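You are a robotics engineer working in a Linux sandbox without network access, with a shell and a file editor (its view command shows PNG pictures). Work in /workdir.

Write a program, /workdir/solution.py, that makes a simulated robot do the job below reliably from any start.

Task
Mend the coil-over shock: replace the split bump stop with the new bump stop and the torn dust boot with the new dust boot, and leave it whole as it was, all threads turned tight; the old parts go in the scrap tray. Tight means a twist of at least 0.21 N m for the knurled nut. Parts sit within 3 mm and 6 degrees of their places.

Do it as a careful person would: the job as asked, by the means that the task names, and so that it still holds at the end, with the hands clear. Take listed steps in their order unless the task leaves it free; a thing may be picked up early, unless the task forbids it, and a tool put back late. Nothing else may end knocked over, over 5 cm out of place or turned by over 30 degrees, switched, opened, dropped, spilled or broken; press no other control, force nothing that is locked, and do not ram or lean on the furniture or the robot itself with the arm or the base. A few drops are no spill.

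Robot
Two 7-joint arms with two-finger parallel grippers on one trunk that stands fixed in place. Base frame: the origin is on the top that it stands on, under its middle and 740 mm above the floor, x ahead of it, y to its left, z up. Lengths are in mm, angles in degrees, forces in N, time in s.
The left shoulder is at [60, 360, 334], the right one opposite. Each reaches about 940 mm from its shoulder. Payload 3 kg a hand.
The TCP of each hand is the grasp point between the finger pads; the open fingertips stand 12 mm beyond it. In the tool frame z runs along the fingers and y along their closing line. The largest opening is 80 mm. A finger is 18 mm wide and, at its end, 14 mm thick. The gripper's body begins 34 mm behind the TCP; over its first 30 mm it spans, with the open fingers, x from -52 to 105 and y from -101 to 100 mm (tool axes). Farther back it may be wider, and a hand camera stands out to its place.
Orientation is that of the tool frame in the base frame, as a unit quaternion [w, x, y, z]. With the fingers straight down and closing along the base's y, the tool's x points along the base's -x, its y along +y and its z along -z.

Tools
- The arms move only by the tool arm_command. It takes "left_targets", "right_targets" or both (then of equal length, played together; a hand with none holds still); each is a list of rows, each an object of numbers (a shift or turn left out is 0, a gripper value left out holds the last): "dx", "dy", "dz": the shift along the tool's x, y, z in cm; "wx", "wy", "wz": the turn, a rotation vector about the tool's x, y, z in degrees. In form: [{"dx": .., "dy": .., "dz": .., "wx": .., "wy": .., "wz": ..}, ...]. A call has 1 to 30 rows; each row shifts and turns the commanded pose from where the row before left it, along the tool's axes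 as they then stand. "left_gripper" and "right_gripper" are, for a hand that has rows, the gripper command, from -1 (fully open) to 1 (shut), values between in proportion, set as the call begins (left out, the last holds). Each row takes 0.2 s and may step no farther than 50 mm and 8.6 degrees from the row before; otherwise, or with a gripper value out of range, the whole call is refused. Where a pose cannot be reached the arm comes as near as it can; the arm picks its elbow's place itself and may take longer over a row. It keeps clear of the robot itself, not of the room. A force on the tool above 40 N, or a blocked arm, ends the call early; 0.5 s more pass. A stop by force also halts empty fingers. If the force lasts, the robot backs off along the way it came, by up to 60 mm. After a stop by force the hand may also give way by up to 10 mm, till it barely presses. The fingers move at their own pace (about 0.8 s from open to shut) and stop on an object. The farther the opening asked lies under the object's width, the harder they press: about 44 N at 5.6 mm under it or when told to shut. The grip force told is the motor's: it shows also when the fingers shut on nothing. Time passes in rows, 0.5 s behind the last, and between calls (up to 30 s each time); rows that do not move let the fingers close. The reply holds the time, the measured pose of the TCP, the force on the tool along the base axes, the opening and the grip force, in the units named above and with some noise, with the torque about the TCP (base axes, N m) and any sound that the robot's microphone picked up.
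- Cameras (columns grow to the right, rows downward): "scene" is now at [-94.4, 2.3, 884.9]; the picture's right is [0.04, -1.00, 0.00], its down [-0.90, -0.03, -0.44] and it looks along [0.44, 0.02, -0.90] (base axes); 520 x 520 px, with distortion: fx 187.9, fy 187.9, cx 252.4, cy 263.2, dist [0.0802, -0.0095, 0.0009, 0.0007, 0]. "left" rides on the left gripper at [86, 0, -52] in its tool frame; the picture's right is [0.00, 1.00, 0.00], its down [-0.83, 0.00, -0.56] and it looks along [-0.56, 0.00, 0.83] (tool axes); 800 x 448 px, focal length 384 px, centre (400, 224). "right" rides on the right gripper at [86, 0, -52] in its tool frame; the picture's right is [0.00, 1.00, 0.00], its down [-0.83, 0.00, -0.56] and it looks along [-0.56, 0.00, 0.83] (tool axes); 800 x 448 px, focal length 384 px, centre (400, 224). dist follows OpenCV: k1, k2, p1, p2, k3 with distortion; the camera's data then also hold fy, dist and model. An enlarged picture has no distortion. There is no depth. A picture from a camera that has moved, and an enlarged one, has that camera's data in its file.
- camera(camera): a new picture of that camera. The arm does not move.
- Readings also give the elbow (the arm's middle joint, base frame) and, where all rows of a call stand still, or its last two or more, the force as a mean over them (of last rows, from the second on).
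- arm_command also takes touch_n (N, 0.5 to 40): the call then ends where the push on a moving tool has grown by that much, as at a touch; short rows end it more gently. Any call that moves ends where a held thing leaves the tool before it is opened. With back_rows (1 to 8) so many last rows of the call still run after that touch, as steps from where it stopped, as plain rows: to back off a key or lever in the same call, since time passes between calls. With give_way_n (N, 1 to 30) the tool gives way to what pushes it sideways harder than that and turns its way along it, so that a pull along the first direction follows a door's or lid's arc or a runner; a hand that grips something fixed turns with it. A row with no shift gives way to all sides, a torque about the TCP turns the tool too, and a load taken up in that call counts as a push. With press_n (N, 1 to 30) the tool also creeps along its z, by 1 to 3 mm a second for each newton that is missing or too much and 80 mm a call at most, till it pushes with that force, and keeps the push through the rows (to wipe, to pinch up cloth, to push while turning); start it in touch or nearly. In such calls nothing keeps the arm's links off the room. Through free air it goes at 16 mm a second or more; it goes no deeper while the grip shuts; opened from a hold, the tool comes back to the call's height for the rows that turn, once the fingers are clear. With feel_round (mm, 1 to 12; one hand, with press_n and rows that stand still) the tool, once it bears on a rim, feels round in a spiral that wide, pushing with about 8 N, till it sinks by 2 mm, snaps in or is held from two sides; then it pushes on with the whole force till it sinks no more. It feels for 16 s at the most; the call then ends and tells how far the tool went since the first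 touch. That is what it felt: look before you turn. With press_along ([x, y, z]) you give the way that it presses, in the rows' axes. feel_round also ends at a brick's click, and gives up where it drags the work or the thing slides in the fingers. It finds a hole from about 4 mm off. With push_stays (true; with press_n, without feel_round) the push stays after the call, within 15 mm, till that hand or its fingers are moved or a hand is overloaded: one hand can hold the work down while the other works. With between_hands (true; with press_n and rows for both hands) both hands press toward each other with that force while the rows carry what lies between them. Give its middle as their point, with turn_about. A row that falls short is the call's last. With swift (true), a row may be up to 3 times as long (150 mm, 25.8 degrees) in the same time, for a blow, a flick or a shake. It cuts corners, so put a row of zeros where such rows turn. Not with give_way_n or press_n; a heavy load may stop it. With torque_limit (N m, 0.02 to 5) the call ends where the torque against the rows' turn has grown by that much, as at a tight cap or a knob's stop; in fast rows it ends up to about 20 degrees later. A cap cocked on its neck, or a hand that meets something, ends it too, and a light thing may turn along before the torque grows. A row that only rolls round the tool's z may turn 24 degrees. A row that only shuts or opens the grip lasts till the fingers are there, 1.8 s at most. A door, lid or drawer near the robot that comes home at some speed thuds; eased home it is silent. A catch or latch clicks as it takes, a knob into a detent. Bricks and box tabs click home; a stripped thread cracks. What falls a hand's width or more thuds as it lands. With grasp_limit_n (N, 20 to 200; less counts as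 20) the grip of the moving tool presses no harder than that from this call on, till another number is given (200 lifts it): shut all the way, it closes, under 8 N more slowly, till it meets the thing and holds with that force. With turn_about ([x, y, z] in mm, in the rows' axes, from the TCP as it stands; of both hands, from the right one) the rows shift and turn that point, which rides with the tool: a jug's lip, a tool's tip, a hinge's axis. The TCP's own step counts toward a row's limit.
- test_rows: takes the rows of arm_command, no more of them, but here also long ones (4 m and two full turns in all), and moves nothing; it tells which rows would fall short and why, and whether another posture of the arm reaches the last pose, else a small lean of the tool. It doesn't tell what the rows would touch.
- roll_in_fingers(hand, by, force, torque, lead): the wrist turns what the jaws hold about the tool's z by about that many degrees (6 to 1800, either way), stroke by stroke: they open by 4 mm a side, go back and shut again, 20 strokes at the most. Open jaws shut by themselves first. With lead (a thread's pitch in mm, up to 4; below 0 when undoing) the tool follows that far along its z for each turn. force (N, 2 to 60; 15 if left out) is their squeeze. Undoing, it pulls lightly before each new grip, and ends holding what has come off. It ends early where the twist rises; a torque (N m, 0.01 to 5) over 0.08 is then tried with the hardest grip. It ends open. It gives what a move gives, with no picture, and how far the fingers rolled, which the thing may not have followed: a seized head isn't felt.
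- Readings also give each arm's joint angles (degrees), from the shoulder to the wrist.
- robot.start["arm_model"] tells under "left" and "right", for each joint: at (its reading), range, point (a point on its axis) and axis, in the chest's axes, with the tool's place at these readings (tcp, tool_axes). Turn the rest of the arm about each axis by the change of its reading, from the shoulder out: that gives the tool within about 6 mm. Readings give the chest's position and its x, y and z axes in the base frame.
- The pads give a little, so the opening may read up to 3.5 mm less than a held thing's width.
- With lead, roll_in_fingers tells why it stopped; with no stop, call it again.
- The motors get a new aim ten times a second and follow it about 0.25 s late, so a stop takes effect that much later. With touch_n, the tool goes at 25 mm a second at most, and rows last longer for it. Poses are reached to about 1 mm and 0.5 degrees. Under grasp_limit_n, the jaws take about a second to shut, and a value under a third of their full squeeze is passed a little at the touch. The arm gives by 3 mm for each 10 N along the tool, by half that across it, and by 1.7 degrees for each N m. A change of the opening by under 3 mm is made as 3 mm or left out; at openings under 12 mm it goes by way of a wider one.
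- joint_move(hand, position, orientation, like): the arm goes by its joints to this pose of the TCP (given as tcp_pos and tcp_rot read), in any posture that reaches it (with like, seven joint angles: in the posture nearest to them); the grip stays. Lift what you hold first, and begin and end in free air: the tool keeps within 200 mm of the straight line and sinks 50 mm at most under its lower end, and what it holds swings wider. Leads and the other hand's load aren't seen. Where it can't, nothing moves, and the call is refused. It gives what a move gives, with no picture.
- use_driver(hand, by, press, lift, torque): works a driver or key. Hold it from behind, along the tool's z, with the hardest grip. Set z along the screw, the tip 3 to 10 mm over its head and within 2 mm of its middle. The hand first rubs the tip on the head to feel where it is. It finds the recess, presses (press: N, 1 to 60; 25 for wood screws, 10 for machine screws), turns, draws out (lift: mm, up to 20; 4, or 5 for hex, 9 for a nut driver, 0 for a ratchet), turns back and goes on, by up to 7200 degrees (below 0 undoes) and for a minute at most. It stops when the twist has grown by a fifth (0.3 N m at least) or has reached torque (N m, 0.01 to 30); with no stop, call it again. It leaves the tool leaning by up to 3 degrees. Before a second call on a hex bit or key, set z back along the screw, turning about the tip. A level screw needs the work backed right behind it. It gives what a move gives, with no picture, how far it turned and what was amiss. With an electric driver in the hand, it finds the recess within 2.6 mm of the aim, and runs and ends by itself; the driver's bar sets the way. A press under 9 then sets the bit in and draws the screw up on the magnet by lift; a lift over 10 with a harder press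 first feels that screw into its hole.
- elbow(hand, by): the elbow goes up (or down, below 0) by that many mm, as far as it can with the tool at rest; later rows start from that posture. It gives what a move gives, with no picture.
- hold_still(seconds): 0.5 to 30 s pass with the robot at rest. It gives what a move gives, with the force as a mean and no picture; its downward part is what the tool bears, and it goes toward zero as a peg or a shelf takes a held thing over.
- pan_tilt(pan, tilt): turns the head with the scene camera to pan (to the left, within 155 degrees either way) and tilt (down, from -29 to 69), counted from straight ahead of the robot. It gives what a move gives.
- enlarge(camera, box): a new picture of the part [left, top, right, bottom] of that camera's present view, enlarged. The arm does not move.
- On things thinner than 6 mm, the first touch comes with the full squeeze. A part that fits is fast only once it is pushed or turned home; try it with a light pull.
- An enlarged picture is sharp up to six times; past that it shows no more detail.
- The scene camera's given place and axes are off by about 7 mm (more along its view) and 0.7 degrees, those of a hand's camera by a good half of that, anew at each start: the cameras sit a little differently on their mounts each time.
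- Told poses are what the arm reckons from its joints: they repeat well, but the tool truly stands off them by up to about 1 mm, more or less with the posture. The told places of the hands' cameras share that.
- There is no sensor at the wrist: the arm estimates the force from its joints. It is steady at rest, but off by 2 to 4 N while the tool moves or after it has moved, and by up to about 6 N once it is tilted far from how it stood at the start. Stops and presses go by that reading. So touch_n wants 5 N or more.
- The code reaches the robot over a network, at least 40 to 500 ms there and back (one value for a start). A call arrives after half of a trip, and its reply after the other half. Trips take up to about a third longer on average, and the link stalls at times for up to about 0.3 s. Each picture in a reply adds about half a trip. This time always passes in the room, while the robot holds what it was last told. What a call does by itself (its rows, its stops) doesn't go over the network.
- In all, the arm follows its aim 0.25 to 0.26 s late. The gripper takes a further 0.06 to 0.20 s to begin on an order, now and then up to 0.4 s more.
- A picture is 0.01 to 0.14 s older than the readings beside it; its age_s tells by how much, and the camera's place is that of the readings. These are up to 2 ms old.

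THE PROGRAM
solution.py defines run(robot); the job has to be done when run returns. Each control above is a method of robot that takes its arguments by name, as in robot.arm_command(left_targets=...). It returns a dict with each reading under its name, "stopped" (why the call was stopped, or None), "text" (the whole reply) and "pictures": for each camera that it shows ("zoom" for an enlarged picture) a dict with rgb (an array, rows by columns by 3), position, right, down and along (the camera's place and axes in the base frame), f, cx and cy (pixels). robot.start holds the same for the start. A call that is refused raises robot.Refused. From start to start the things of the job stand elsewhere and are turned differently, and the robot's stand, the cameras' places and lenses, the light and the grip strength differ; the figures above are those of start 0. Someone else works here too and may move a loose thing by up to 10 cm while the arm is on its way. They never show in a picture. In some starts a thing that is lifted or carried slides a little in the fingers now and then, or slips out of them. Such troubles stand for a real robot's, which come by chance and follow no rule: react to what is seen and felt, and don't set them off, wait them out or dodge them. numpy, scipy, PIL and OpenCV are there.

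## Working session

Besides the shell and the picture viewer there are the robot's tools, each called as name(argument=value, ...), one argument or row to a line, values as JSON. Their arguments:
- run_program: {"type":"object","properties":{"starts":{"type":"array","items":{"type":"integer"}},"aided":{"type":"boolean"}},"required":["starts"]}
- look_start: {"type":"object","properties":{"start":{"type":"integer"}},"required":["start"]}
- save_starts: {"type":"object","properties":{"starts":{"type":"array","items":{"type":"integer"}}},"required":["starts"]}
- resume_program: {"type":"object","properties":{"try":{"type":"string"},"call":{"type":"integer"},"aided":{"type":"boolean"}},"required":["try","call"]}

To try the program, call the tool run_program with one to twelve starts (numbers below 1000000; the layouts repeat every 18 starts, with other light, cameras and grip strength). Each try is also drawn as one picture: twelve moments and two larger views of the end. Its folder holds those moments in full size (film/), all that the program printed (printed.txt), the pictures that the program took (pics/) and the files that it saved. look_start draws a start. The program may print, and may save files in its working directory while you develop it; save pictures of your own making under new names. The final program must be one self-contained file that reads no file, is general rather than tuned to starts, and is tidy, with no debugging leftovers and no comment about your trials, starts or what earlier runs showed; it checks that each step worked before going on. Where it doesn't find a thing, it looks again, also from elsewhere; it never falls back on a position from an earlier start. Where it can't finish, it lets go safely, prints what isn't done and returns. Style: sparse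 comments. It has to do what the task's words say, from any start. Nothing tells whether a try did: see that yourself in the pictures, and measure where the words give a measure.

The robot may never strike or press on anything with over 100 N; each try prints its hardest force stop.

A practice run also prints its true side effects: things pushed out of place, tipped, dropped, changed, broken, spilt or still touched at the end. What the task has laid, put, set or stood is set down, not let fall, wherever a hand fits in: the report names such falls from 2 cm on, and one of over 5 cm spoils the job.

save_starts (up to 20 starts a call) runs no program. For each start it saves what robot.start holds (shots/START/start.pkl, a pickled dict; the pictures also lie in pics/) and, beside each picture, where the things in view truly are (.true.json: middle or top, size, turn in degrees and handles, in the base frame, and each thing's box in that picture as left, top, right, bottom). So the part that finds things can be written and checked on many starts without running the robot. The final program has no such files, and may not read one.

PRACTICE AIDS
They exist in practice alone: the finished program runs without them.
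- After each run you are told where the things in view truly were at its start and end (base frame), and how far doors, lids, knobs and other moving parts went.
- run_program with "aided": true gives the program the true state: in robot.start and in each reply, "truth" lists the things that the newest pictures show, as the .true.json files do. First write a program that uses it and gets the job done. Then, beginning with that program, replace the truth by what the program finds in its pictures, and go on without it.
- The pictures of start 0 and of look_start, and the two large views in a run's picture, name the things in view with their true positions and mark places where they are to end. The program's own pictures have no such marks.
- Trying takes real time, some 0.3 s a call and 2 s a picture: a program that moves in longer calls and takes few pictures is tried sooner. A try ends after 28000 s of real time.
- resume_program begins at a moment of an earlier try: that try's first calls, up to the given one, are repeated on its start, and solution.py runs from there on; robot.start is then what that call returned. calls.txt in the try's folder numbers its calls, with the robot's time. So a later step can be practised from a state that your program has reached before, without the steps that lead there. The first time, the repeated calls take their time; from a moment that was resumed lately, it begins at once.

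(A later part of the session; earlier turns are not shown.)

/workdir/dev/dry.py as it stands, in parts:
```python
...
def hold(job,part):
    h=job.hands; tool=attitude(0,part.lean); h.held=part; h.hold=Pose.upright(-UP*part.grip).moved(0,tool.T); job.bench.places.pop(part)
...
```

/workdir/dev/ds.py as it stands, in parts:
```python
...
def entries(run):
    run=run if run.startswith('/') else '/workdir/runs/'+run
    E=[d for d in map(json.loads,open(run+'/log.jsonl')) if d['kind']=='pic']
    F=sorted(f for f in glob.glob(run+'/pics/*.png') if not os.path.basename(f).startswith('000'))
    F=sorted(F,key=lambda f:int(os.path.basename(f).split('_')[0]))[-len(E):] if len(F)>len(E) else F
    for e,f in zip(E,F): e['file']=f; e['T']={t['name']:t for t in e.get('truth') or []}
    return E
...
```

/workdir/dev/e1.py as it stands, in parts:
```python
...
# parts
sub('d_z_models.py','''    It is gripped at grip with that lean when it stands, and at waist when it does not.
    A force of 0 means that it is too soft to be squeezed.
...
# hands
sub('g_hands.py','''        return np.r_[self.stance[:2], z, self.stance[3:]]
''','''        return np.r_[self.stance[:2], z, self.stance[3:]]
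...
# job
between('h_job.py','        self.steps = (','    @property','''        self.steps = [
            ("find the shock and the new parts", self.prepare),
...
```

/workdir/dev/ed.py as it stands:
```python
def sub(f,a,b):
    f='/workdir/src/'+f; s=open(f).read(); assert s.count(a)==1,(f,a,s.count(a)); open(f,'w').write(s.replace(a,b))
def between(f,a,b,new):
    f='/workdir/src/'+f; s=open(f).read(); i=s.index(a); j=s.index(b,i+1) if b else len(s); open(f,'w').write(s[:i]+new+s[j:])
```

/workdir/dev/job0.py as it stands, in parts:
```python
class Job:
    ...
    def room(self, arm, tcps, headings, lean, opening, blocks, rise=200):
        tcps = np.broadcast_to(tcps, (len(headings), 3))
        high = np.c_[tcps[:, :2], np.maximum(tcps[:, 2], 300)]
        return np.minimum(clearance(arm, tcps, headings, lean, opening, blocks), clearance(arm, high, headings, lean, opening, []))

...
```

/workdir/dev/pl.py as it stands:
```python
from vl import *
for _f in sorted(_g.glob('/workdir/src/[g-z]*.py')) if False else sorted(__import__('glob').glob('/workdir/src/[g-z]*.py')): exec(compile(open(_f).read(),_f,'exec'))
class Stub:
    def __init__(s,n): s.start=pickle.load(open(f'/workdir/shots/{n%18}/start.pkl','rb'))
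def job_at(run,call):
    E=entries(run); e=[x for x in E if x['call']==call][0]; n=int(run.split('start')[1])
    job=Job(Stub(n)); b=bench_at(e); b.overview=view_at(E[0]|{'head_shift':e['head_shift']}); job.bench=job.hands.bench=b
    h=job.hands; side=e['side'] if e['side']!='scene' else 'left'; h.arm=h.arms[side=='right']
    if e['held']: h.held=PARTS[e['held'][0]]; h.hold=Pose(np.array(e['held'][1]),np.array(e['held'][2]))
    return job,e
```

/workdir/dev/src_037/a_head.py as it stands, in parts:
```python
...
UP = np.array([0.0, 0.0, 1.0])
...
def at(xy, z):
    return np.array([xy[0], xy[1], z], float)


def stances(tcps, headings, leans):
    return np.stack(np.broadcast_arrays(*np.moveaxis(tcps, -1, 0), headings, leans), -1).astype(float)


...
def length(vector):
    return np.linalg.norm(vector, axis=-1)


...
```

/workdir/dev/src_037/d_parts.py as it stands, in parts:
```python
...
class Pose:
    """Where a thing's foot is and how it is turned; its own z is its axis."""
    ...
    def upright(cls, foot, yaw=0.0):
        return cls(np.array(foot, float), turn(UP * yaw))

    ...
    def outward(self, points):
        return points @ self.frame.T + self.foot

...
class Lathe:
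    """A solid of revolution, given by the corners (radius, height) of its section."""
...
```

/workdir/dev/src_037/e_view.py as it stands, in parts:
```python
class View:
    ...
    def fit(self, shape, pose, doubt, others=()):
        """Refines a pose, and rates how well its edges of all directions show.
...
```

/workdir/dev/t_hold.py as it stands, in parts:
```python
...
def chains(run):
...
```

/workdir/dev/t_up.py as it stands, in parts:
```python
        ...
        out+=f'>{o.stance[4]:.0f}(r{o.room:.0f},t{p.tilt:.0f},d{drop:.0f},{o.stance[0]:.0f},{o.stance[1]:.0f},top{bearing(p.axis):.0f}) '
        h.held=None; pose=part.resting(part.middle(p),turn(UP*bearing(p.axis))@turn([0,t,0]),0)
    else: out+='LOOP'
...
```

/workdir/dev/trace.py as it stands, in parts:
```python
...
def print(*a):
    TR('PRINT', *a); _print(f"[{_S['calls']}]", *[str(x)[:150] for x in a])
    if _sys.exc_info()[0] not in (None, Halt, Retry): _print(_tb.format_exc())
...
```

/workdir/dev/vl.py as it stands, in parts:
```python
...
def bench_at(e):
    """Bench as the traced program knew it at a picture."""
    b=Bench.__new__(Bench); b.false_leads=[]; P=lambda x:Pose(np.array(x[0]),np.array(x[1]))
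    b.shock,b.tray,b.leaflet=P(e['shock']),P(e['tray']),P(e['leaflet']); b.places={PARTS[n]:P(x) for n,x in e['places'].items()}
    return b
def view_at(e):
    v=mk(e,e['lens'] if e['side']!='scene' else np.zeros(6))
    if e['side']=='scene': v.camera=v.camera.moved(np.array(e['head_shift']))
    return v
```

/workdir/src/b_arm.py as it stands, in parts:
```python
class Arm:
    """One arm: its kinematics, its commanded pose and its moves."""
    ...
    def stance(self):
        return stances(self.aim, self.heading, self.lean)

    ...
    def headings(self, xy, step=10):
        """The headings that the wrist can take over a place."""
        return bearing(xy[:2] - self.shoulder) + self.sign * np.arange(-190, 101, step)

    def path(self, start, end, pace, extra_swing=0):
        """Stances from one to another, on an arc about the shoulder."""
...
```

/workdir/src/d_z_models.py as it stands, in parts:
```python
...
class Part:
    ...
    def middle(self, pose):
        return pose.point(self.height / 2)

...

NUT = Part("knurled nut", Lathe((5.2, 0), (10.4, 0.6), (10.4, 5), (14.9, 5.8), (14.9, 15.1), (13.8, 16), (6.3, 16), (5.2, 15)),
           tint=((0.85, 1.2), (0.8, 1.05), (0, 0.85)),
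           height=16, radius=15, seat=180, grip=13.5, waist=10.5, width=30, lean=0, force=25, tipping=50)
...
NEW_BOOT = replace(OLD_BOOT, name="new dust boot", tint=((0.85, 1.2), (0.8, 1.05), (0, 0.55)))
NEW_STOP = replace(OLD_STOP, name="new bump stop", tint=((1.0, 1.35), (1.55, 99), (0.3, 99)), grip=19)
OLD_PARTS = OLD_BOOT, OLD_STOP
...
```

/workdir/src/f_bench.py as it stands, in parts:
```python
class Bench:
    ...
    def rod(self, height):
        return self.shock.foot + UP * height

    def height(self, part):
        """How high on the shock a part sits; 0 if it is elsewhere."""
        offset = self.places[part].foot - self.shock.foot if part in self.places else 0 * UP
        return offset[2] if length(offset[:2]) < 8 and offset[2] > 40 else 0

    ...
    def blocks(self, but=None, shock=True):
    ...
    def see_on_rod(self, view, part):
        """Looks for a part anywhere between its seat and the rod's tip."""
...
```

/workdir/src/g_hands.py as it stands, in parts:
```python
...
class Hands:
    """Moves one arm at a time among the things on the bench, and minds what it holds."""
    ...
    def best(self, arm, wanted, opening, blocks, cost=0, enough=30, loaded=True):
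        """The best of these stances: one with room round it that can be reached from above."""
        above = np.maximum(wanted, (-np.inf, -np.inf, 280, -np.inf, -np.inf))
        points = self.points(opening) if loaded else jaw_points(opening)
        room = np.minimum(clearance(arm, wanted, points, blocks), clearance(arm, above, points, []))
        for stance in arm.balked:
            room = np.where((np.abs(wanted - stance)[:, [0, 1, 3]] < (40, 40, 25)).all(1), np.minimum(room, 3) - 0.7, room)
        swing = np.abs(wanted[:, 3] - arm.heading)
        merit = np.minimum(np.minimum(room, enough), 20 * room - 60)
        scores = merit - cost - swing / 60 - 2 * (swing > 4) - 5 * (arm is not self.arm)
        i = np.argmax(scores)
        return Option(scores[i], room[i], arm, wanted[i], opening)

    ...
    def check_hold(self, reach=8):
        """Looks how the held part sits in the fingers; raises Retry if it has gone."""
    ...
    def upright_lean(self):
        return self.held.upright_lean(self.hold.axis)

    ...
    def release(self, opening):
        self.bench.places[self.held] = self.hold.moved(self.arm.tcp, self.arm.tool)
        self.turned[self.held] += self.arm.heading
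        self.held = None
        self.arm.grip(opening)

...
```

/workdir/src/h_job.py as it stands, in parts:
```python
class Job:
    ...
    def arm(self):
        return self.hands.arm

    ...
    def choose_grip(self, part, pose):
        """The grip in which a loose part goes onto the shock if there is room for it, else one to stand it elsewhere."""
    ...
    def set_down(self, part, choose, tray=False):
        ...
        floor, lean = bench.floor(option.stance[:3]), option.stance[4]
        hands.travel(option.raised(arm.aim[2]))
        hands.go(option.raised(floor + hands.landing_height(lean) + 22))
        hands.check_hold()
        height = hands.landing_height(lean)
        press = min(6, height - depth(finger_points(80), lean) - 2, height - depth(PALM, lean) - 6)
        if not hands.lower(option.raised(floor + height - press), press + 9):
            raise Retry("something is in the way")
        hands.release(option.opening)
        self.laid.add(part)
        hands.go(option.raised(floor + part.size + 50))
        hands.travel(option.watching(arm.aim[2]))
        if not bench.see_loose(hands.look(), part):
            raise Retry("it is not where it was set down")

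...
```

```bash
cd /workdir; python3 - <<'P'
import sys; sys.path.insert(0,'dev')
from ed import *
sub('g_hands.py','''            room = np.where((np.abs(wanted - stance)[:, [0, 1, 3]] < (40, 40, 25)).all(1), np.minimum(room, 3) - 0.7, room)
''','''            alike = (np.abs(wanted - stance) < (40, 40, np.inf, 25, 20)).all(1)
            room[alike] = np.minimum(room[alike], 3) - 0.7
''')
sub('h_job.py','''        hands.release(option.opening)
        self.laid.add(part)
''','''        if abs(lean - hands.upright_lean()) > part.tipping and not tray:
            arm.balked.append(option.stance)  # the same grip again would lead nowhere
        hands.release(option.opening)
        self.laid.add(part)
''')
s=open('dev/t_up.py').read()
s=s.replace("        h.held=None; pose=","        if p.tilt>part.tipping: a.balked.append(o.stance)\n        h.held=None; pose=")
open('dev/t_up.py','w').write(s)
P
cd dev; (python3 t_up.py 1 NEW_STOP 330 > /tmp/u1.txt 2>&1 &); python3 t_up.py 3 NEW_BOOT,NEW_STOP,NUT,NEW_BOOT 330 > /tmp/u2.txt 2>&1; sleep 25; cat /tmp/u1.txt /tmp/u2.txt | grep -o -E "OK.$|LOOP|NOGRIP|NOSPOT" | sort | uniq -c; cat /tmp/u1.txt /tmp/u2.txt | grep : | grep -v NOGRIP | cut -c1-300; cat dry.py
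```

```text
      1 LOOP
      7 NOGRIP
     68 OK1
     62 OK2
     13 OK3
      3 OK4
21 new bump stop t180 [ 415. -183.]: r9(r15,h26)>45(r34,t144,d-0,389,-391,top85) r-26(r25,h75)>45(r6,t109,d0,182,60,top-166) r23(r26,h13)>23(r31,t90,d0,390,-392,top95) r51(r19,h93)>-22(r30,t17,d1,375,-301,top111) r42(r28,h-84) OK4
30 new bump stop t90 [317. 277.]: r23(r11,h209)>23(r36,t90,d0,183,162,top-163) r-12(r28,h196)>-12(r28,t90,d0,183,162,top-163) l37(r19,h14)>37(r22,t90,d0,542,312,top-136) l-5(r8,h55)>48(r25,t37,d0,227,-274,top174) l42(r30,h-5) OK4
20 new bump stop t90 [163. 114.]: r16(r20,h-4)>16(r28,t90,d-0,173,116,top-173) l23(r20,h7)>23(r22,t90,d-0,173,-200,top171) l44(r23,h-8)>44(r24,t90,d0,173,-200,top171) l-12(r22,h-183)>-12(r26,t90,d0,173,-200,top-179) r44(r19,h-3)>44(r3,t90,d0,170,117,top-73) LOOP
23 new dust boot t90 [ 273. -297.]: l-5(r32,h12)>-5(r12,t90,d0,468,158,top-149) l16(r21,h30)>16(r12,t90,d0,468,158,top-149) r-5(r24,h31)>-5(r15,t90,d0,431,19,top128) l-19(r20,h-63)>70(r30,t1,d0,205,-216,top-170) l43(r33,h-26) OK4
from pl import *
import json,glob
def layout(n):
    T={}
    for f in glob.glob(f'/workdir/shots/{n}/**/*.true.json',recursive=True):
        d=json.load(open(f)); d=d if isinstance(d,list) else d.get('things',d)
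        T.update({t['name']:t for t in d})
    for r in sorted(glob.glob(f'/workdir/runs/0*_start{n}/log.jsonl')):
        for l in open(r):
            for t in json.loads(l).get('truth') or []: T.setdefault(t['name'],t)
    return T
def fresh(n):
    T=layout(n); job=Job(Stub(n)); base=at(T['knurled nut']['centre'],0); b=true_bench(T,base)
    b.places.update({p:Pose.upright(b.rod(p.seat)) for p in (OLD_STOP,OLD_BOOT,SPRING,CAP,NUT)})
    b.bare=lambda s:(np.abs(s[:,1]-base[1])<560)&(s[:,0]<base[0]+330); job.bench=job.hands.bench=b
    for a in job.hands.arms:
        spot=a.shoulder+(490,a.sign*170); j,_=a.inverse(np.r_[spot,480,bearing(spot-a.shoulder)-a.sign*45,0][None]); tcp,_,piv,_=a.forward(j)
        job.hands.arms[a.side=='left'].in_the_way=np.vstack([link_points(piv)[0],(tcp+piv[:,6])/2,(piv[:,0]+piv[:,3])/2,piv[:,0]+(0,-65*a.sign,10)])
    return job
def hold(job,part):
    h=job.hands; tool=attitude(0,part.lean); h.held=part; h.hold=Pose.upright(-UP*part.grip).moved(0,tool.T); job.bench.places.pop(part)
def put(job,o):
    h=job.hands; job.bench.places[h.held]=h.hold.moved(o.stance[:3],attitude(*o.stance[3:])); h.held=None; h.arm.heading=o.stance[3]
if __name__=='__main__':
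  for n in map(int,sys.argv[1:]):
    job=fresh(n); out=[]
    for p in NUT,CAP,SPRING: hold(job,p); o=job.choose_spot(p); put(job,o); out.append(round(o.room))
    keep=dict(job.bench.places)
    for arm in job.hands.arms:
        job.bench.places=dict(keep); job.hands.arm=arm; out.append(arm.side)
        for p in OLD_BOOT,OLD_STOP:
            foot=job.bench.rod(p.seat); r=job.hands.best(arm,stances(foot+UP*p.grip,arm.headings(foot,5),p.lean),p.opening,job.bench.blocks(shock=False)).room
            hold(job,p); o=job.choose_tray_spot(p); put(job,o); out.append((round(r),round(o.room),round(o.stance[4])))
    print(n,round(length(job.bench.tray.foot[:2]-(60,360))),out,flush=True)
```

```bash
cd /workdir/dev; python3 - <<'P'
s=open('dry.py').read()
s=s.replace("    print(n,round","    job.bench.places=dict(keep)\n    for p in OLD_PARTS: job.bench.places.pop(p)\n    for p in NEW_STOP,NEW_BOOT:\n        o=job.choose_grip(p,job.bench.places[p]); foot=job.bench.rod(p.seat); job.bench.places.pop(p); hold(job,p) if 0 else None; out.append((o.arm.side[0],round(o.room),round(o.stance[4]),round(job.hands.best(o.arm,stances(foot+UP*p.grip,o.arm.headings(foot,5),p.lean),p.opening,job.bench.blocks(shock=False)).room)))\n    print(n,round")
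open('dry.py','w').write(s)
P
(python3 dry.py 0 1 2 3 4 5 6 7 8 > /tmp/d1.txt 2>&1 &); python3 dry.py 9 10 11 12 13 14 15 16 17 > /tmp/d2.txt 2>&1; sleep 15; cat /tmp/d1.txt /tmp/d2.txt
```

```text
0 262 [35, 46, 28, 'left', (94, 12, 43), (92, 7, 29), 'right', (72, 12, 43), (71, 11, 29), ('r', 11, 9, 77), ('r', 17, 43, 89)]
1 309 [35, 32, 65, 'left', (104, 12, 43), (101, 11, 29), 'right', (105, 12, 43), (56, 11, 29), ('r', 13, 42, 45), ('r', 31, 43, 44)]
2 312 [31, 27, 28, 'left', (71, 12, 43), (69, 11, 29), 'right', (53, 12, 43), (54, 11, 29), ('r', 14, 16, 30), ('l', 41, 43, 62)]
3 255 [31, 28, 52, 'left', (94, 12, 43), (92, 10, 17), 'right', (75, 12, 43), (75, 9, 29), ('r', 30, 42, 31), ('r', 33, 43, 30)]
4 381 [35, 29, 27, 'left', (60, 12, 43), (62, 11, 29), 'right', (85, 12, 43), (83, 11, 29), ('r', 6, 42, 44), ('r', 30, 43, 46)]
5 294 [32, 29, 41, 'left', (73, 12, 43), (69, 11, 29), 'right', (72, 12, 43), (67, 11, 29), ('r', 10, 42, 85), ('r', 38, 43, 87)]
6 206 [32, 29, 34, 'left', (100, 12, 43), (100, 5, 29), 'right', (90, 12, 43), (92, 8, 17), ('l', 9, 42, 87), ('l', 77, 43, 87)]
7 396 [28, 25, 52, 'left', (110, 12, 43), (103, 11, 29), 'right', (99, 12, 43), (86, 11, 29), ('r', 5, 42, 75), ('r', 45, 43, 75)]
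8 307 [39, 33, 47, 'left', (61, 12, 43), (67, 8, 29), 'right', (64, 12, 43), (60, 10, 17), ('l', 30, 42, 64), ('r', 33, 43, 61)]
9 261 [47, 37, 31, 'left', (81, 12, 43), (82, 9, 17), 'right', (76, 12, 43), (74, 10, 17), ('r', 14, 23, 36), ('r', 32, 43, 36)]
10 232 [31, 42, 27, 'left', (30, 12, 43), (47, 11, 29), 'right', (59, 12, 43), (61, 3, 29), ('l', 15, 42, 66), ('r', 36, 43, 57)]
11 292 [25, 38, 62, 'left', (83, 12, 43), (82, 11, 29), 'right', (67, 12, 43), (67, 11, 29), ('r', 6, 42, 69), ('r', 51, 43, 68)]
12 329 [32, 46, 43, 'left', (66, 11, 43), (62, 9, 29), 'right', (101, 12, 43), (107, 3, 17), ('r', 35, 42, 98), ('r', 43, 43, 98)]
13 267 [29, 31, 40, 'left', (35, 12, 43), (52, 8, 29), 'right', (62, 12, 43), (59, 11, 29), ('l', 21, 42, 58), ('r', 27, 43, 109)]
14 351 [32, 32, 67, 'left', (88, 12, 43), (86, 9, 29), 'right', (93, 12, 43), (57, 10, 29), ('r', 20, 9, 47), ('r', 32, 43, 44)]
15 212 [32, 37, 45, 'left', (92, 12, 43), (88, 11, 29), 'right', (84, 12, 43), (86, 2, 17), ('l', 26, 42, 96), ('r', 30, 43, 32)]
16 249 [38, 37, 33, 'left', (54, 12, 43), (57, 11, 29), 'right', (50, 12, 43), (48, 10, 29), ('r', 5, 42, 46), ('r', 15, 65, 47)]
17 285 [31, 38, 57, 'left', (62, 12, 43), (57, 11, 29), 'right', (55, 12, 43), (49, 11, 29), ('l', 22, 42, 63), ('r', 27, 43, 60)]
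```

```bash
cd /workdir/dev; cat > /tmp/a.py <<'P'
import sys; sys.path.insert(0,'/workdir/dev')
from t_hold import *
class A: pass
D=[];H=[]
for run in sorted(os.path.basename(r) for r in glob.glob('/workdir/runs/037_*')):
    if run.endswith('22'): continue
    for name,ch in chains(run):
        if name!='knurled nut': continue
        h=Hands.__new__(Hands); h.held=NUT; h.arm=A(); h.bench=A(); out=[]
        for k,(e,true,_) in enumerate(ch):
            if true is None or length(true)>15: break
            v=view_at(e); h.bench.hand_view=lambda arm:v; h.arm.tool=np.array(e['tool']); h.arm.tcp=v.told.outward(Arm.TCP_IN_CAMERA); h.arm.width=e['width']
            d=(np.array(e['tcp'])-h.arm.tcp)@h.arm.tool
            if k==0: h.hold=Pose(np.array(e['held'][1])+d,np.array(e['held'][2]))
            h.check_hold(8 if k else 4); m=NUT.middle(h.hold); D.append(m-true-d); out.append('%.1f/%.1f(%.1f)'%(m[0],m[1],(true+d)[0]))
        print(run[9:],' '.join(out))
    E=entries(run)
    for e in E:
        if 'round_nut' in e['tag'] and 'knurled nut' in e['T']:
            b=bench_at(e); b.places.pop(NUT,None); ok=b.see_on_rod(view_at(e),NUT); H.append(b.height(NUT)+8-e['T']['knurled nut']['centre'][2] if ok else 99)
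    print('   on rod',np.round(H,1)); H=[]
D=np.array(D); print(D.mean(0),D.std(0))
P
python3 /tmp/a.py
```

```text
18 -0.0/0.1(0.4) -0.1/0.1(1.5) -0.1/0.1(1.6) -0.1/0.1(0.9)
18 -0.6/0.1(0.1) -1.2/0.1(-0.1) -1.2/0.1(-0.1) -1.3/0.1(-0.2)
   on rod [-0.3  0.3  0.5  0.6 -0.1 -0.1  0.2  0.4  0.6  0.3  0.1 -0.5  0.6  0.2  0.1 -0.2  0.1]
20 -0.2/-0.1(0.9) -0.0/-0.1(1.2) -0.3/-0.2(0.2) 0.0/-0.1(0.6)
20 -0.4/-0.1(-0.5) -0.7/-0.1(-0.8) -0.6/-0.1(0.0) -0.6/-0.1(-0.1)
   on rod [-0.2  0.1  0.4  0.4 -0.3 -0.3  0.1  0.3  0.3 -0.1  0.  -0.5  0.7  0.3  0.2  0.2 -0.4 -0.4  0.  -0.2]
21 -2.0/0.1(-0.7) -2.1/0.0(-0.9) -2.0/0.1(-1.2) -2.0/0.1(-0.3)
21 1.0/0.0(2.3) 0.7/0.1(1.8) 0.6/0.1(1.1) 0.9/0.1(1.1)
   on rod [ 0.2  0.4  0.3  0.7 -0.1  0.3  0.2  0.6  0.6  0.3 -0.1 -0.2  0.6  0.4  0.4  0.6  0.3]
23 -1.5/0.1(-0.6) -1.5/0.1(-0.3) -1.6/0.1(-0.9) -1.4/0.1(-0.0)
23 0.2/0.1(0.9) -0.2/0.1(1.2) -0.2/0.1(0.9) -0.1/0.1(0.6)
   on rod [-0.3 -0.1  0.3  0.7 -0.9 -0.1 -0.1  0.2  0.3  0.1 -0.1 -0.2  0.4 -0.  -0.   0.1  0.2]
25 -0.2/-0.1(0.7) -0.2/-0.1(0.5)
25 3.7/-0.0(2.6) 3.6/-0.1(2.3) 1.7/-0.1(3.3) 1.8/-0.0(3.4)
25 -1.2/-0.1(-0.2) -1.5/-0.1(-0.4) -1.3/-0.1(-1.2) -1.5/-0.1(-0.5) -1.5/-0.0(-1.0)
25 -1.2/-0.1(-0.7) -1.6/-0.1(-1.0) -1.6/-0.1(-1.2) -1.7/-0.1(-0.3) -1.7/-0.0(-0.7)
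25 -0.8/-0.1(-0.3) -1.3/-0.0(-0.2) -1.2/-0.1(-1.0) -1.4/-0.0(-0.3) -1.4/-0.0(-0.4)
25 -0.4/-0.1(-0.2) -0.8/-0.1(-0.6) -0.7/-0.1(0.3) -0.7/-0.1(-0.6)
   on rod [-0.3  0.3  0.4  0.6 -0.2 -0.4  0.1  0.1  0.1 -0.  -0.2 -0.5 -0.7  0.3  0.  -0.1 -0.4  0.3]
26 -1.6/-0.0(-0.6) -1.7/-0.1(-1.0) -1.8/-0.1(-0.6) -1.5/-0.1(-0.2)
26 -0.3/-0.0(-1.0) -1.5/-0.0(-0.9) -1.9/-0.1(-0.9) -1.8/-0.0(-1.1)
   on rod [-0.3 -0.3  0.1  0.6 -0.1 -0.2  0.2  0.3  0.3 -0.1 -0.4 -0.5  0.4 -0.1 -0.1  0.2 -0. ]
27 -0.8/-0.3(0.8) -0.9/-0.3(0.6) -0.5/-0.3(0.3) -0.8/-0.2(-0.3)
27 0.6/-0.3(1.5) 0.5/-0.3(1.9) 0.4/-0.3(1.8) 0.3/-0.3(1.1)
   on rod [-0.1  0.5  0.7  1.1  0.1  0.1  0.5  0.6 99. ]
28 -1.7/0.0(-0.5) -1.8/0.0(-0.3) -1.9/0.1(-0.7) -1.7/0.1(-1.0)
28 0.3/0.1(1.3) 0.3/0.0(0.9) 0.1/0.0(0.7) 0.2/0.1(1.3)
   on rod [-0.4  0.2  0.3  0.5 -0.3 -0.   0.2  0.6  0.5  0.3  0.3 -0.1 -0.4  0.4  0.3  0.2  0.   0.   0.1]
29 -1.3/-0.0(-0.3) -1.3/-0.0(-0.1) -1.1/0.0(0.4) -1.1/-0.0(0.9)
29 0.1/-0.0(-0.6) -0.8/-0.0(-0.7) -2.2/-0.0(-1.1) -2.2/-0.0(-0.6)
   on rod [-0.2  0.2  0.2  0.3 -0.5 -0.2  0.1  0.4  0.2  0.  -0.2 -0.8  0.4  0.2  0.4  0.7  0.   0.4]
30 -0.8/-0.0(-0.5) -0.9/-0.1(-0.7) -1.1/-0.0(-0.4) -0.8/-0.0(-0.1)
30 -1.7/-0.2(-0.1) -0.8/-0.1(-0.0) -1.3/-0.0(-0.1) -0.9/-0.1(-0.3) -0.7/-0.1(0.2)
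30 1.1/-0.0(0.7) 0.0/-0.0(0.1) 0.2/-0.0(0.7) 0.3/-0.1(0.6)
30 0.5/-0.0(-0.4) -1.0/-0.1(-0.6) -1.0/-0.0(-0.9) -0.8/-0.0(-0.1)
30 1.4/-0.0(0.1) -1.2/-0.0(0.0) -0.7/-0.0(0.3) -0.3/-0.0(0.1)
30 4.2/0.2(0.2) -2.6/-0.0(0.7) -0.7/-0.0(0.3) -0.5/-0.0(-0.4)
30 0.9/-0.2(1.8) 1.1/-0.0(1.7) 1.1/0.0(1.2) 0.7/-0.0(1.5)
   on rod [-0.1  0.   0.   0.4 -0.3 -0.1  0.1  0.3  0.2 -0.1 -0.3 -0.3  0.7  0.3  0.1 -0.  -0.3  0.2]
34 -0.0/0.0(0.8) -0.0/0.1(0.4) -0.1/0.1(0.8) -0.0/0.1(1.0)
34 -0.6/0.0(-0.2) -1.0/0.0(0.3) -0.9/-0.0(-0.3) -1.1/-0.0(-0.7) -1.1/0.0(-0.8)
34 0.5/0.0(1.2) -0.0/0.0(0.1) -0.1/-0.0(1.0) -0.4/-0.0(0.3)
   on rod [-0.4 -0.1  0.   0.5 -0.3 -0.2 -0.1  0.   0.2  0.  -0.3 -0.5  0.2  0.2  0.1 -0.3 -0.1]
[-0.73 -0.05 -0.28] [0.76 0.33 0.57]
```

```bash
cd /workdir/dev; cat > /tmp/a.py <<'P'
import sys; sys.path.insert(0,'/workdir/dev')
from t_hold import *
class A: pass
CH=[];LO=[]
for run in sorted(os.path.basename(r) for r in glob.glob('/workdir/runs/037_*')):
    if run.endswith('22'): continue
    c=[ch for name,ch in chains(run) if name=='knurled nut']
    for ch in c[:1]+c[-1:]:
        CH.append([(view_at(e),e,true) for e,true,_ in ch if true is not None and length(true)<15])
    E=entries(run); base=[np.array(e['T']['knurled nut']['centre'][:2]) for e in E if 'knurled nut' in e['T']][0]
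    for e in E:
        if 'knurled nut' in e['T'] and e['side']!='scene' and not e['held'] and e['T']['knurled nut']['centre'][2]==8 and e['tcp'][2]<100 and length(np.array(e['tcp'][:2])-e['T']['knurled nut']['centre'][:2])<10:
            LO.append((view_at(e),np.array(e['tool']),at(np.array(e['T']['knurled nut']['centre'][:2])+e['shock'][0][:2]-base,0)))
for s,dz in ((1,0),(.99,0),(.98,0),(.985,.3),(.985,-.3)):
    P=replace(NUT,shape=Lathe(*[(r*s,z+dz*(z>10)) for r,z in NUT.shape.corners])); D=[]
    for ch in CH:
        h=Hands.__new__(Hands); h.held=P; h.arm=A(); h.bench=A()
        for k,(v,e,true) in enumerate(ch):
            h.bench.hand_view=lambda arm:v; h.arm.tool=np.array(e['tool']); h.arm.tcp=v.told.outward(Arm.TCP_IN_CAMERA); h.arm.width=e['width']
            d=(np.array(e['tcp'])-h.arm.tcp)@h.arm.tool
            if k==0: h.hold=Pose(np.array(e['held'][1])+d,np.array(e['held'][2]))
            h.check_hold(8 if k else 4); D.append(np.r_[P.middle(h.hold)-true-d,h.upright_lean()])
    R=[v.fit(P.shape,Pose.upright(p),(4,4,.3,.05,.05,.01)) for v,R,p in LO]
    L=np.array([(r[1].foot-p)@T for r,(v,T,p) in zip(R,LO)])
    D=np.array(D); print(s,dz,'hand',np.median(D,0),D.std(0),'loose',L.mean(0),L.std(0),np.mean([r[0] for r in R]).round(2),flush=True)
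P
python3 /tmp/a.py
```

```text
1 0 hand [-0.89 -0.04 -0.24  0.03] [0.5  0.35 0.47 0.32] loose [-0.6  -0.08  0.01] [0.36 0.41 0.02] 0.66
0.99 0 hand [-0.32 -0.03 -0.5   0.19] [0.57 0.35 0.5  0.33] loose [-0.55 -0.08 -0.03] [0.36 0.41 0.02] 0.64
0.98 0 hand [ 0.18 -0.05 -0.9   0.36] [0.65 0.35 0.52 0.39] loose [-0.54 -0.07 -0.05] [0.38 0.42 0.02] 0.58
0.985 0.3 hand [-0.78 -0.03 -0.06  0.66] [0.85 0.36 0.62 0.5 ] loose [-0.3  -0.08 -0.03] [0.35 0.41 0.02] 0.64
0.985 -0.3 hand [ 0.66 -0.04 -1.44 -0.07] [0.5  0.35 0.45 0.3 ] loose [-0.78 -0.07 -0.05] [0.4  0.41 0.03] 0.59
```

```bash
cd /workdir; python3 - <<'P'
import sys; sys.path.insert(0,'dev')
from ed import *
sub('d_z_models.py','''Lathe((5.2, 0), (10.4, 0.6), (10.4, 5), (14.9, 5.8), (14.9, 15.1), (13.8, 16), (6.3, 16), (5.2, 15)),''','''Lathe((5.2, 0), (10.3, 0.6), (10.3, 5), (14.75, 5.8), (14.75, 15.1), (13.65, 16),
                                (6.25, 16), (5.15, 15)),''')
P
sh dev/mk.sh dev; python3 dev/undef.py
```

```text
1731 solution.py
unused step lattice
unused opening finger_points
unused section finger_points
unused side finger_points
unused elbow link_points
unused pitch likenesses
unused eye edges
unused points contains
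unused eye edges
undefined self top
undefined pose top
unused .0 genexpr
unused .0 genexpr
unused but blocks
unused but solids
unused .0 genexpr
unused .0 genexpr
unused .0 genexpr
unused .0 genexpr
unused lowest travel
unused turning travel
unused .0 genexpr
unused title errands
unused deliver errands
unused done errands
unused .0 genexpr
unused .0 genexpr
unused .0 genexpr
unused .0 genexpr
unused s lambda
unused least lambda
unused r lambda
unused r lambda
unused v lambda
unused v lambda
unused a lambda
unused r lambda
unused a lambda
unused a lambda
unused s lambda
unused a lambda
unused s lambda
unused k lambda
unused r lambda
unused robot lambda
[]
```

run_program(
  starts=[36,37,38,40,42,43,45,47,49,50,51,53],
  aided=true,
)

```text
start 36: the program ran to its end; ended at 903 s after 483 calls; force stops 0; side effects: none; picture: runs/038_start36/film.png
truly, at the start (base frame, mm): new bump stop middle [294.0, -146.0, 13.0], turned 115.0 degrees; new dust boot middle [152.0, -3.0, 44.0], turned -106.0 degrees; coil spring middle [280.0, -50.0, 114.0], turned -90.0 degrees; spring top cap middle [280.0, -50.0, 169.0], turned -90.0 degrees; knurled nut middle [280.0, -50.0, 188.0], turned -90.0 degrees; torn dust boot middle [280.0, -50.0, 106.0], turned -90.0 degrees; w scrap top [242.0, 172.0, 4.0], turned -52.0 degrees; leaflet middle [517.0, -319.0, 133.0], turned -98.0 degrees
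truly, at the end (base frame, mm): new bump stop middle [280.0, -50.0, 125.0], turned 113.0 degrees; new dust boot middle [280.0, -50.0, 106.0], turned -105.0 degrees; coil spring middle [280.0, -51.0, 114.0], turned -91.0 degrees; spring top cap middle [279.0, -50.0, 168.0], turned -96.0 degrees; knurled nut middle [280.0, -50.0, 187.0], turned -137.0 degrees; split bump stop middle [263.0, 223.0, 17.0], turned -65.0 degrees; torn dust boot middle [285.0, 154.0, 48.0], turned -89.0 degrees; w scrap top [242.0, 172.0, 4.0], turned -52.0 degrees
[108]    [108] heard: thud
[109] Trying again to take off the knurled nut: it slipped out of the fingers
[483] Done: the shock has its new bump stop and dust boot, and the old ones are in the scrap tray.
[483] calls 483 robot s 898.9 cpu s 63

start 37: the program ran to its end; ended at 733 s after 441 calls; force stops 0; side effects: none; picture: runs/038_start37/film.png
truly, at the start (base frame, mm): new bump stop middle [264.0, -68.0, 13.0], turned 19.0 degrees; new dust boot middle [314.0, -150.0, 44.0], turned -133.0 degrees; coil spring middle [330.0, 50.0, 114.0], turned -90.0 degrees; spring top cap middle [330.0, 50.0, 169.0], turned -90.0 degrees; knurled nut middle [330.0, 50.0, 188.0], turned -90.0 degrees; torn dust boot middle [330.0, 50.0, 106.0], turned -90.0 degrees; w scrap top [348.0, 247.0, 4.0], turned -110.0 degrees; leaflet middle [599.0, -57.0, 133.0], turned -94.0 degrees
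truly, at the end (base frame, mm): new dust boot middle [329.0, 50.0, 106.0], turned -125.0 degrees; coil spring middle [330.0, 51.0, 114.0], turned -95.0 degrees; spring top cap middle [329.0, 50.0, 168.0], turned -90.0 degrees; knurled nut middle [330.0, 50.0, 187.0], turned -50.0 degrees; split bump stop middle [337.0, 220.0, 17.0], turned -89.0 degrees; torn dust boot middle [386.0, 271.0, 48.0], turned -60.0 degrees; w scrap top [348.0, 247.0, 4.0], turned -110.0 degrees
[441] Done: the shock has its new bump stop and dust boot, and the old ones are in the scrap tray.
[441] calls 441 robot s 730.6 cpu s 34

start 38: the program ran to its end; ended at 1027 s after 520 calls; force stops 0; side effects: none; picture: runs/038_start38/film.png
truly, at the start (base frame, mm): new bump stop middle [294.0, -158.0, 13.0], turned -107.0 degrees; new dust boot middle [258.0, -394.0, 44.0], turned 56.0 degrees; coil spring middle [230.0, -50.0, 114.0], turned -90.0 degrees; spring top cap middle [230.0, -50.0, 169.0], turned -90.0 degrees; knurled nut middle [230.0, -50.0, 188.0], turned -90.0 degrees; w scrap top [327.0, 198.0, 4.0], turned -57.0 degrees; leaflet middle [469.0, -224.0, 133.0], turned -83.0 degrees
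truly, at the end (base frame, mm): new dust boot middle [230.0, -50.0, 106.0], turned 59.0 degrees; coil spring middle [231.0, -50.0, 114.0], turned -95.0 degrees; spring top cap middle [230.0, -51.0, 168.0], turned -92.0 degrees; knurled nut middle [230.0, -50.0, 187.0], turned -29.0 degrees; split bump stop middle [307.0, 186.0, 17.0], turned 95.0 degrees; torn dust boot middle [375.0, 184.0, 48.0], turned -91.0 degrees; w scrap top [328.0, 198.0, 4.0], turned -57.0 degrees
[520] Done: the shock has its new bump stop and dust boot, and the old ones are in the scrap tray.
[520] calls 520 robot s 1021.6 cpu s 59

start 40: the program ran to its end; ended at 988 s after 524 calls; force stops 0; side effects: none; picture: runs/038_start40/film.png
truly, at the start (base frame, mm): new bump stop middle [457.0, 63.0, 13.0], turned 19.0 degrees; new dust boot middle [278.0, -192.0, 44.0], turned -31.0 degrees; coil spring middle [330.0, 0.0, 114.0], turned -90.0 degrees; spring top cap middle [330.0, 0.0, 169.0], turned -90.0 degrees; knurled nut middle [330.0, 0.0, 188.0], turned -90.0 degrees; torn dust boot middle [330.0, 0.0, 106.0], turned -90.0 degrees; w scrap top [433.0, 284.0, 4.0], turned -120.0 degrees; leaflet middle [601.0, -142.0, 133.0], turned -90.0 degrees; scrap tray middle [433.0, 284.0, 18.0], turned -120.0 degrees
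truly, at the end (base frame, mm): new dust boot middle [330.0, 1.0, 106.0], turned -27.0 degrees; coil spring middle [330.0, 0.0, 114.0], turned -117.0 degrees; spring top cap middle [330.0, -1.0, 168.0], turned -91.0 degrees; knurled nut middle [330.0, 0.0, 187.0], turned -53.0 degrees; split bump stop middle [453.0, 271.0, 17.0], turned -89.0 degrees; torn dust boot middle [421.0, 329.0, 48.0], turned -83.0 degrees; w scrap top [433.0, 284.0, 4.0], turned -120.0 degrees
[177]    [177] heard: thud
[343] Trying again to fit the coil spring: it slipped out of the fingers
[524] Done: the shock has its new bump stop and dust boot, and the old ones are in the scrap tray.
[524] calls 524 robot s 983.3 cpu s 85

start 42: the program ran to its end; ended at 799 s after 467 calls; force stops 0; side effects: none; picture: runs/038_start42/film.png
truly, at the start (base frame, mm): new bump stop middle [416.0, -87.0, 13.0], turned 127.0 degrees; new dust boot middle [303.0, -270.0, 44.0], turned -110.0 degrees; coil spring middle [330.0, 0.0, 114.0], turned -90.0 degrees; spring top cap middle [330.0, 0.0, 169.0], turned -90.0 degrees; knurled nut middle [330.0, 0.0, 188.0], turned -90.0 degrees; torn dust boot middle [330.0, 0.0, 106.0], turned -90.0 degrees; w scrap top [241.0, 262.0, 4.0], turned -91.0 degrees; leaflet middle [596.0, -250.0, 133.0], turned -86.0 degrees
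truly, at the end (base frame, mm): new dust boot middle [329.0, -1.0, 106.0], turned -112.0 degrees; coil spring middle [330.0, 0.0, 114.0], turned -89.0 degrees; spring top cap middle [329.0, 0.0, 168.0], turned -91.0 degrees; knurled nut middle [330.0, 0.0, 187.0], turned -27.0 degrees; split bump stop middle [265.0, 262.0, 17.0], turned -99.0 degrees; torn dust boot middle [215.0, 219.0, 48.0], turned -87.0 degrees
[467] Done: the shock has its new bump stop and dust boot, and the old ones are in the scrap tray.
[467] calls 467 robot s 796.0 cpu s 48

start 43: the program ran to its end; ended at 781 s after 478 calls; force stops 0; side effects: none; picture: runs/038_start43/film.png
truly, at the start (base frame, mm): new bump stop middle [295.0, -267.0, 13.0], turned 86.0 degrees; new dust boot middle [376.0, -211.0, 44.0], turned -62.0 degrees; coil spring middle [330.0, 0.0, 114.0], turned -90.0 degrees; spring top cap middle [330.0, 0.0, 169.0], turned -90.0 degrees; knurled nut middle [330.0, 0.0, 188.0], turned -90.0 degrees; torn dust boot middle [330.0, 0.0, 106.0], turned -90.0 degrees; w scrap top [450.0, 291.0, 4.0], turned -130.0 degrees; leaflet middle [603.0, -178.0, 133.0], turned -92.0 degrees; scrap tray middle [450.0, 291.0, 18.0], turned -130.0 degrees
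truly, at the end (base frame, mm): new dust boot middle [330.0, 0.0, 106.0], turned -57.0 degrees; coil spring middle [330.0, 0.0, 114.0], turned -89.0 degrees; spring top cap middle [330.0, 1.0, 168.0], turned -91.0 degrees; knurled nut middle [330.0, 0.0, 187.0], turned -37.0 degrees; split bump stop middle [468.0, 275.0, 17.0], turned -87.0 degrees; torn dust boot middle [452.0, 343.0, 48.0], turned -87.0 degrees; w scrap top [450.0, 291.0, 4.0], turned -130.0 degrees
[478] Done: the shock has its new bump stop and dust boot, and the old ones are in the scrap tray.
[478] calls 478 robot s 778.0 cpu s 51

start 45: the program ran to its end; ended at 817 s after 483 calls; force stops 0; side effects: none; picture: runs/038_start45/film.png
truly, at the start (base frame, mm): new bump stop middle [465.0, -146.0, 13.0], turned -26.0 degrees; new dust boot middle [340.0, -341.0, 44.0], turned -3.0 degrees; coil spring middle [330.0, -100.0, 114.0], turned -90.0 degrees; spring top cap middle [330.0, -100.0, 169.0], turned -90.0 degrees; knurled nut middle [330.0, -100.0, 188.0], turned -90.0 degrees; torn dust boot middle [330.0, -100.0, 106.0], turned -90.0 degrees; w scrap top [271.0, 207.0, 4.0], turned -100.0 degrees; leaflet middle [614.0, -350.0, 133.0], turned -90.0 degrees
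truly, at the end (base frame, mm): new dust boot middle [330.0, -100.0, 106.0], turned -1.0 degrees; coil spring middle [329.0, -99.0, 114.0], turned -92.0 degrees; spring top cap middle [330.0, -100.0, 168.0], turned -95.0 degrees; knurled nut middle [330.0, -100.0, 187.0], turned -7.0 degrees; split bump stop middle [295.0, 202.0, 17.0], turned -129.0 degrees; torn dust boot middle [245.0, 256.0, 48.0], turned -95.0 degrees; w scrap top [271.0, 207.0, 4.0], turned -100.0 degrees; leaflet middle [614.0, -350.0, 133.0], turned -90.0 degrees
[483] Done: the shock has its new bump stop and dust boot, and the old ones are in the scrap tray.
[483] calls 483 robot s 814.4 cpu s 51

start 47: the program ran to its end; ended at 803 s after 481 calls; force stops 0; side effects: none; picture: runs/038_start47/film.png
truly, at the start (base frame, mm): new bump stop middle [426.0, 144.0, 13.0], turned -11.0 degrees; new dust boot middle [329.0, -145.0, 44.0], turned -166.0 degrees; coil spring middle [330.0, 100.0, 114.0], turned -90.0 degrees; spring top cap middle [330.0, 100.0, 169.0], turned -90.0 degrees; knurled nut middle [330.0, 100.0, 188.0], turned -90.0 degrees; torn dust boot middle [330.0, 100.0, 106.0], turned -90.0 degrees; w scrap top [343.0, 288.0, 4.0], turned -98.0 degrees; leaflet middle [573.0, -95.0, 133.0], turned -87.0 degrees
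truly, at the end (base frame, mm): new dust boot middle [331.0, 100.0, 106.0], turned -164.0 degrees; coil spring middle [330.0, 100.0, 114.0], turned -89.0 degrees; spring top cap middle [330.0, 100.0, 168.0], turned -90.0 degrees; knurled nut middle [330.0, 100.0, 187.0], turned -85.0 degrees; split bump stop middle [372.0, 312.0, 17.0], turned -64.0 degrees; torn dust boot middle [307.0, 253.0, 48.0], turned -88.0 degrees
[481] Done: the shock has its new bump stop and dust boot, and the old ones are in the scrap tray.
[481] calls 481 robot s 800.3 cpu s 63

start 49: the program ran to its end; ended at 894 s after 474 calls; force stops 0; side effects: none; picture: runs/038_start49/film.png
truly, at the start (base frame, mm): new bump stop middle [416.0, -55.0, 13.0], turned 105.0 degrees; new dust boot middle [247.0, 119.0, 44.0], turned -6.0 degrees; coil spring middle [330.0, 50.0, 114.0], turned -90.0 degrees; spring top cap middle [330.0, 50.0, 169.0], turned -90.0 degrees; knurled nut middle [330.0, 50.0, 188.0], turned -90.0 degrees; torn dust boot middle [330.0, 50.0, 106.0], turned -90.0 degrees; w scrap top [304.0, 252.0, 4.0], turned -90.0 degrees; leaflet middle [598.0, -211.0, 133.0], turned -91.0 degrees; scrap tray middle [304.0, 252.0, 18.0], turned -90.0 degrees
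truly, at the end (base frame, mm): new dust boot middle [330.0, 50.0, 106.0], turned -8.0 degrees; coil spring middle [330.0, 49.0, 114.0], turned -91.0 degrees; spring top cap middle [330.0, 50.0, 168.0], turned -91.0 degrees; knurled nut middle [330.0, 50.0, 187.0], turned -63.0 degrees; split bump stop middle [309.0, 285.0, 17.0], turned -60.0 degrees; torn dust boot middle [332.0, 208.0, 48.0], turned -92.0 degrees; w scrap top [304.0, 252.0, 4.0], turned -90.0 degrees
[474] Done: the shock has its new bump stop and dust boot, and the old ones are in the scrap tray.
[474] calls 474 robot s 888.6 cpu s 37

start 50: the program ran to its end; ended at 885 s after 481 calls; force stops 0; side effects: none; picture: runs/038_start50/film.png
truly, at the start (base frame, mm): new bump stop middle [222.0, 42.0, 13.0], turned -62.0 degrees; new dust boot middle [232.0, -94.0, 44.0], turned -101.0 degrees; coil spring middle [330.0, 100.0, 114.0], turned -90.0 degrees; spring top cap middle [330.0, 100.0, 169.0], turned -90.0 degrees; knurled nut middle [330.0, 100.0, 188.0], turned -90.0 degrees; torn dust boot middle [330.0, 100.0, 106.0], turned -90.0 degrees; w scrap top [403.0, 284.0, 4.0], turned -126.0 degrees; leaflet middle [582.0, -94.0, 133.0], turned -93.0 degrees
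truly, at the end (base frame, mm): new dust boot middle [329.0, 100.0, 106.0], turned -73.0 degrees; coil spring middle [330.0, 100.0, 114.0], turned -90.0 degrees; spring top cap middle [330.0, 100.0, 168.0], turned -91.0 degrees; knurled nut middle [330.0, 100.0, 187.0], turned 100.0 degrees; split bump stop middle [407.0, 247.0, 17.0], turned -164.0 degrees; torn dust boot middle [403.0, 327.0, 48.0], turned -92.0 degrees; w scrap top [403.0, 284.0, 4.0], turned -127.0 degrees
[481] Done: the shock has its new bump stop and dust boot, and the old ones are in the scrap tray.
[481] calls 481 robot s 880.0 cpu s 59

start 51: the program ran to its end; ended at 973 s after 476 calls; force stops 0; side effects: none; picture: runs/038_start51/film.png
truly, at the start (base frame, mm): new bump stop middle [248.0, -112.0, 13.0], turned -60.0 degrees; new dust boot middle [464.0, 35.0, 44.0], turned -88.0 degrees; coil spring middle [280.0, 0.0, 114.0], turned -90.0 degrees; spring top cap middle [280.0, 0.0, 169.0], turned -90.0 degrees; knurled nut middle [280.0, 0.0, 188.0], turned -90.0 degrees; torn dust boot middle [280.0, 0.0, 106.0], turned -90.0 degrees; w scrap top [191.0, 193.0, 4.0], turned -118.0 degrees; leaflet middle [551.0, -252.0, 133.0], turned -89.0 degrees
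truly, at the end (base frame, mm): new dust boot middle [280.0, 0.0, 106.0], turned -91.0 degrees; coil spring middle [280.0, 0.0, 114.0], turned -92.0 degrees; spring top cap middle [280.0, 0.0, 168.0], turned -94.0 degrees; knurled nut middle [280.0, 0.0, 187.0], turned -62.0 degrees; split bump stop middle [217.0, 142.0, 17.0], turned 132.0 degrees; torn dust boot middle [193.0, 229.0, 48.0], turned -92.0 degrees; w scrap top [198.0, 191.0, 4.0], turned -116.0 degrees
[213] Trying again to put the split bump stop in the scrap tray: something is in the way
[222] Trying again to put the split bump stop in the scrap tray: something is in the way
[476] Done: the shock has its new bump stop and dust boot, and the old ones are in the scrap tray.
[476] calls 476 robot s 966.6 cpu s 46

start 53: the program ran to its end; ended at 716 s after 452 calls; force stops 0; side effects: none; picture: runs/038_start53/film.png
truly, at the start (base frame, mm): new bump stop middle [446.0, -264.0, 13.0], turned 119.0 degrees; new dust boot middle [444.0, -49.0, 44.0], turned 85.0 degrees; coil spring middle [330.0, -100.0, 114.0], turned -90.0 degrees; spring top cap middle [330.0, -100.0, 169.0], turned -90.0 degrees; knurled nut middle [330.0, -100.0, 188.0], turned -90.0 degrees; torn dust boot middle [330.0, -100.0, 106.0], turned -90.0 degrees; w scrap top [273.0, 171.0, 4.0], turned -106.0 degrees; leaflet middle [594.0, -267.0, 133.0], turned -89.0 degrees
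truly, at the end (base frame, mm): new dust boot middle [330.0, -101.0, 106.0], turned 87.0 degrees; coil spring middle [330.0, -100.0, 114.0], turned -90.0 degrees; spring top cap middle [330.0, -99.0, 168.0], turned -90.0 degrees; knurled nut middle [330.0, -100.0, 187.0], turned -61.0 degrees; split bump stop middle [318.0, 159.0, 17.0], turned -131.0 degrees; torn dust boot middle [254.0, 215.0, 48.0], turned -93.0 degrees; w scrap top [273.0, 173.0, 4.0], turned -106.0 degrees
[452] Done: the shock has its new bump stop and dust boot, and the old ones are in the scrap tray.
[452] calls 452 robot s 714.1 cpu s 38
```

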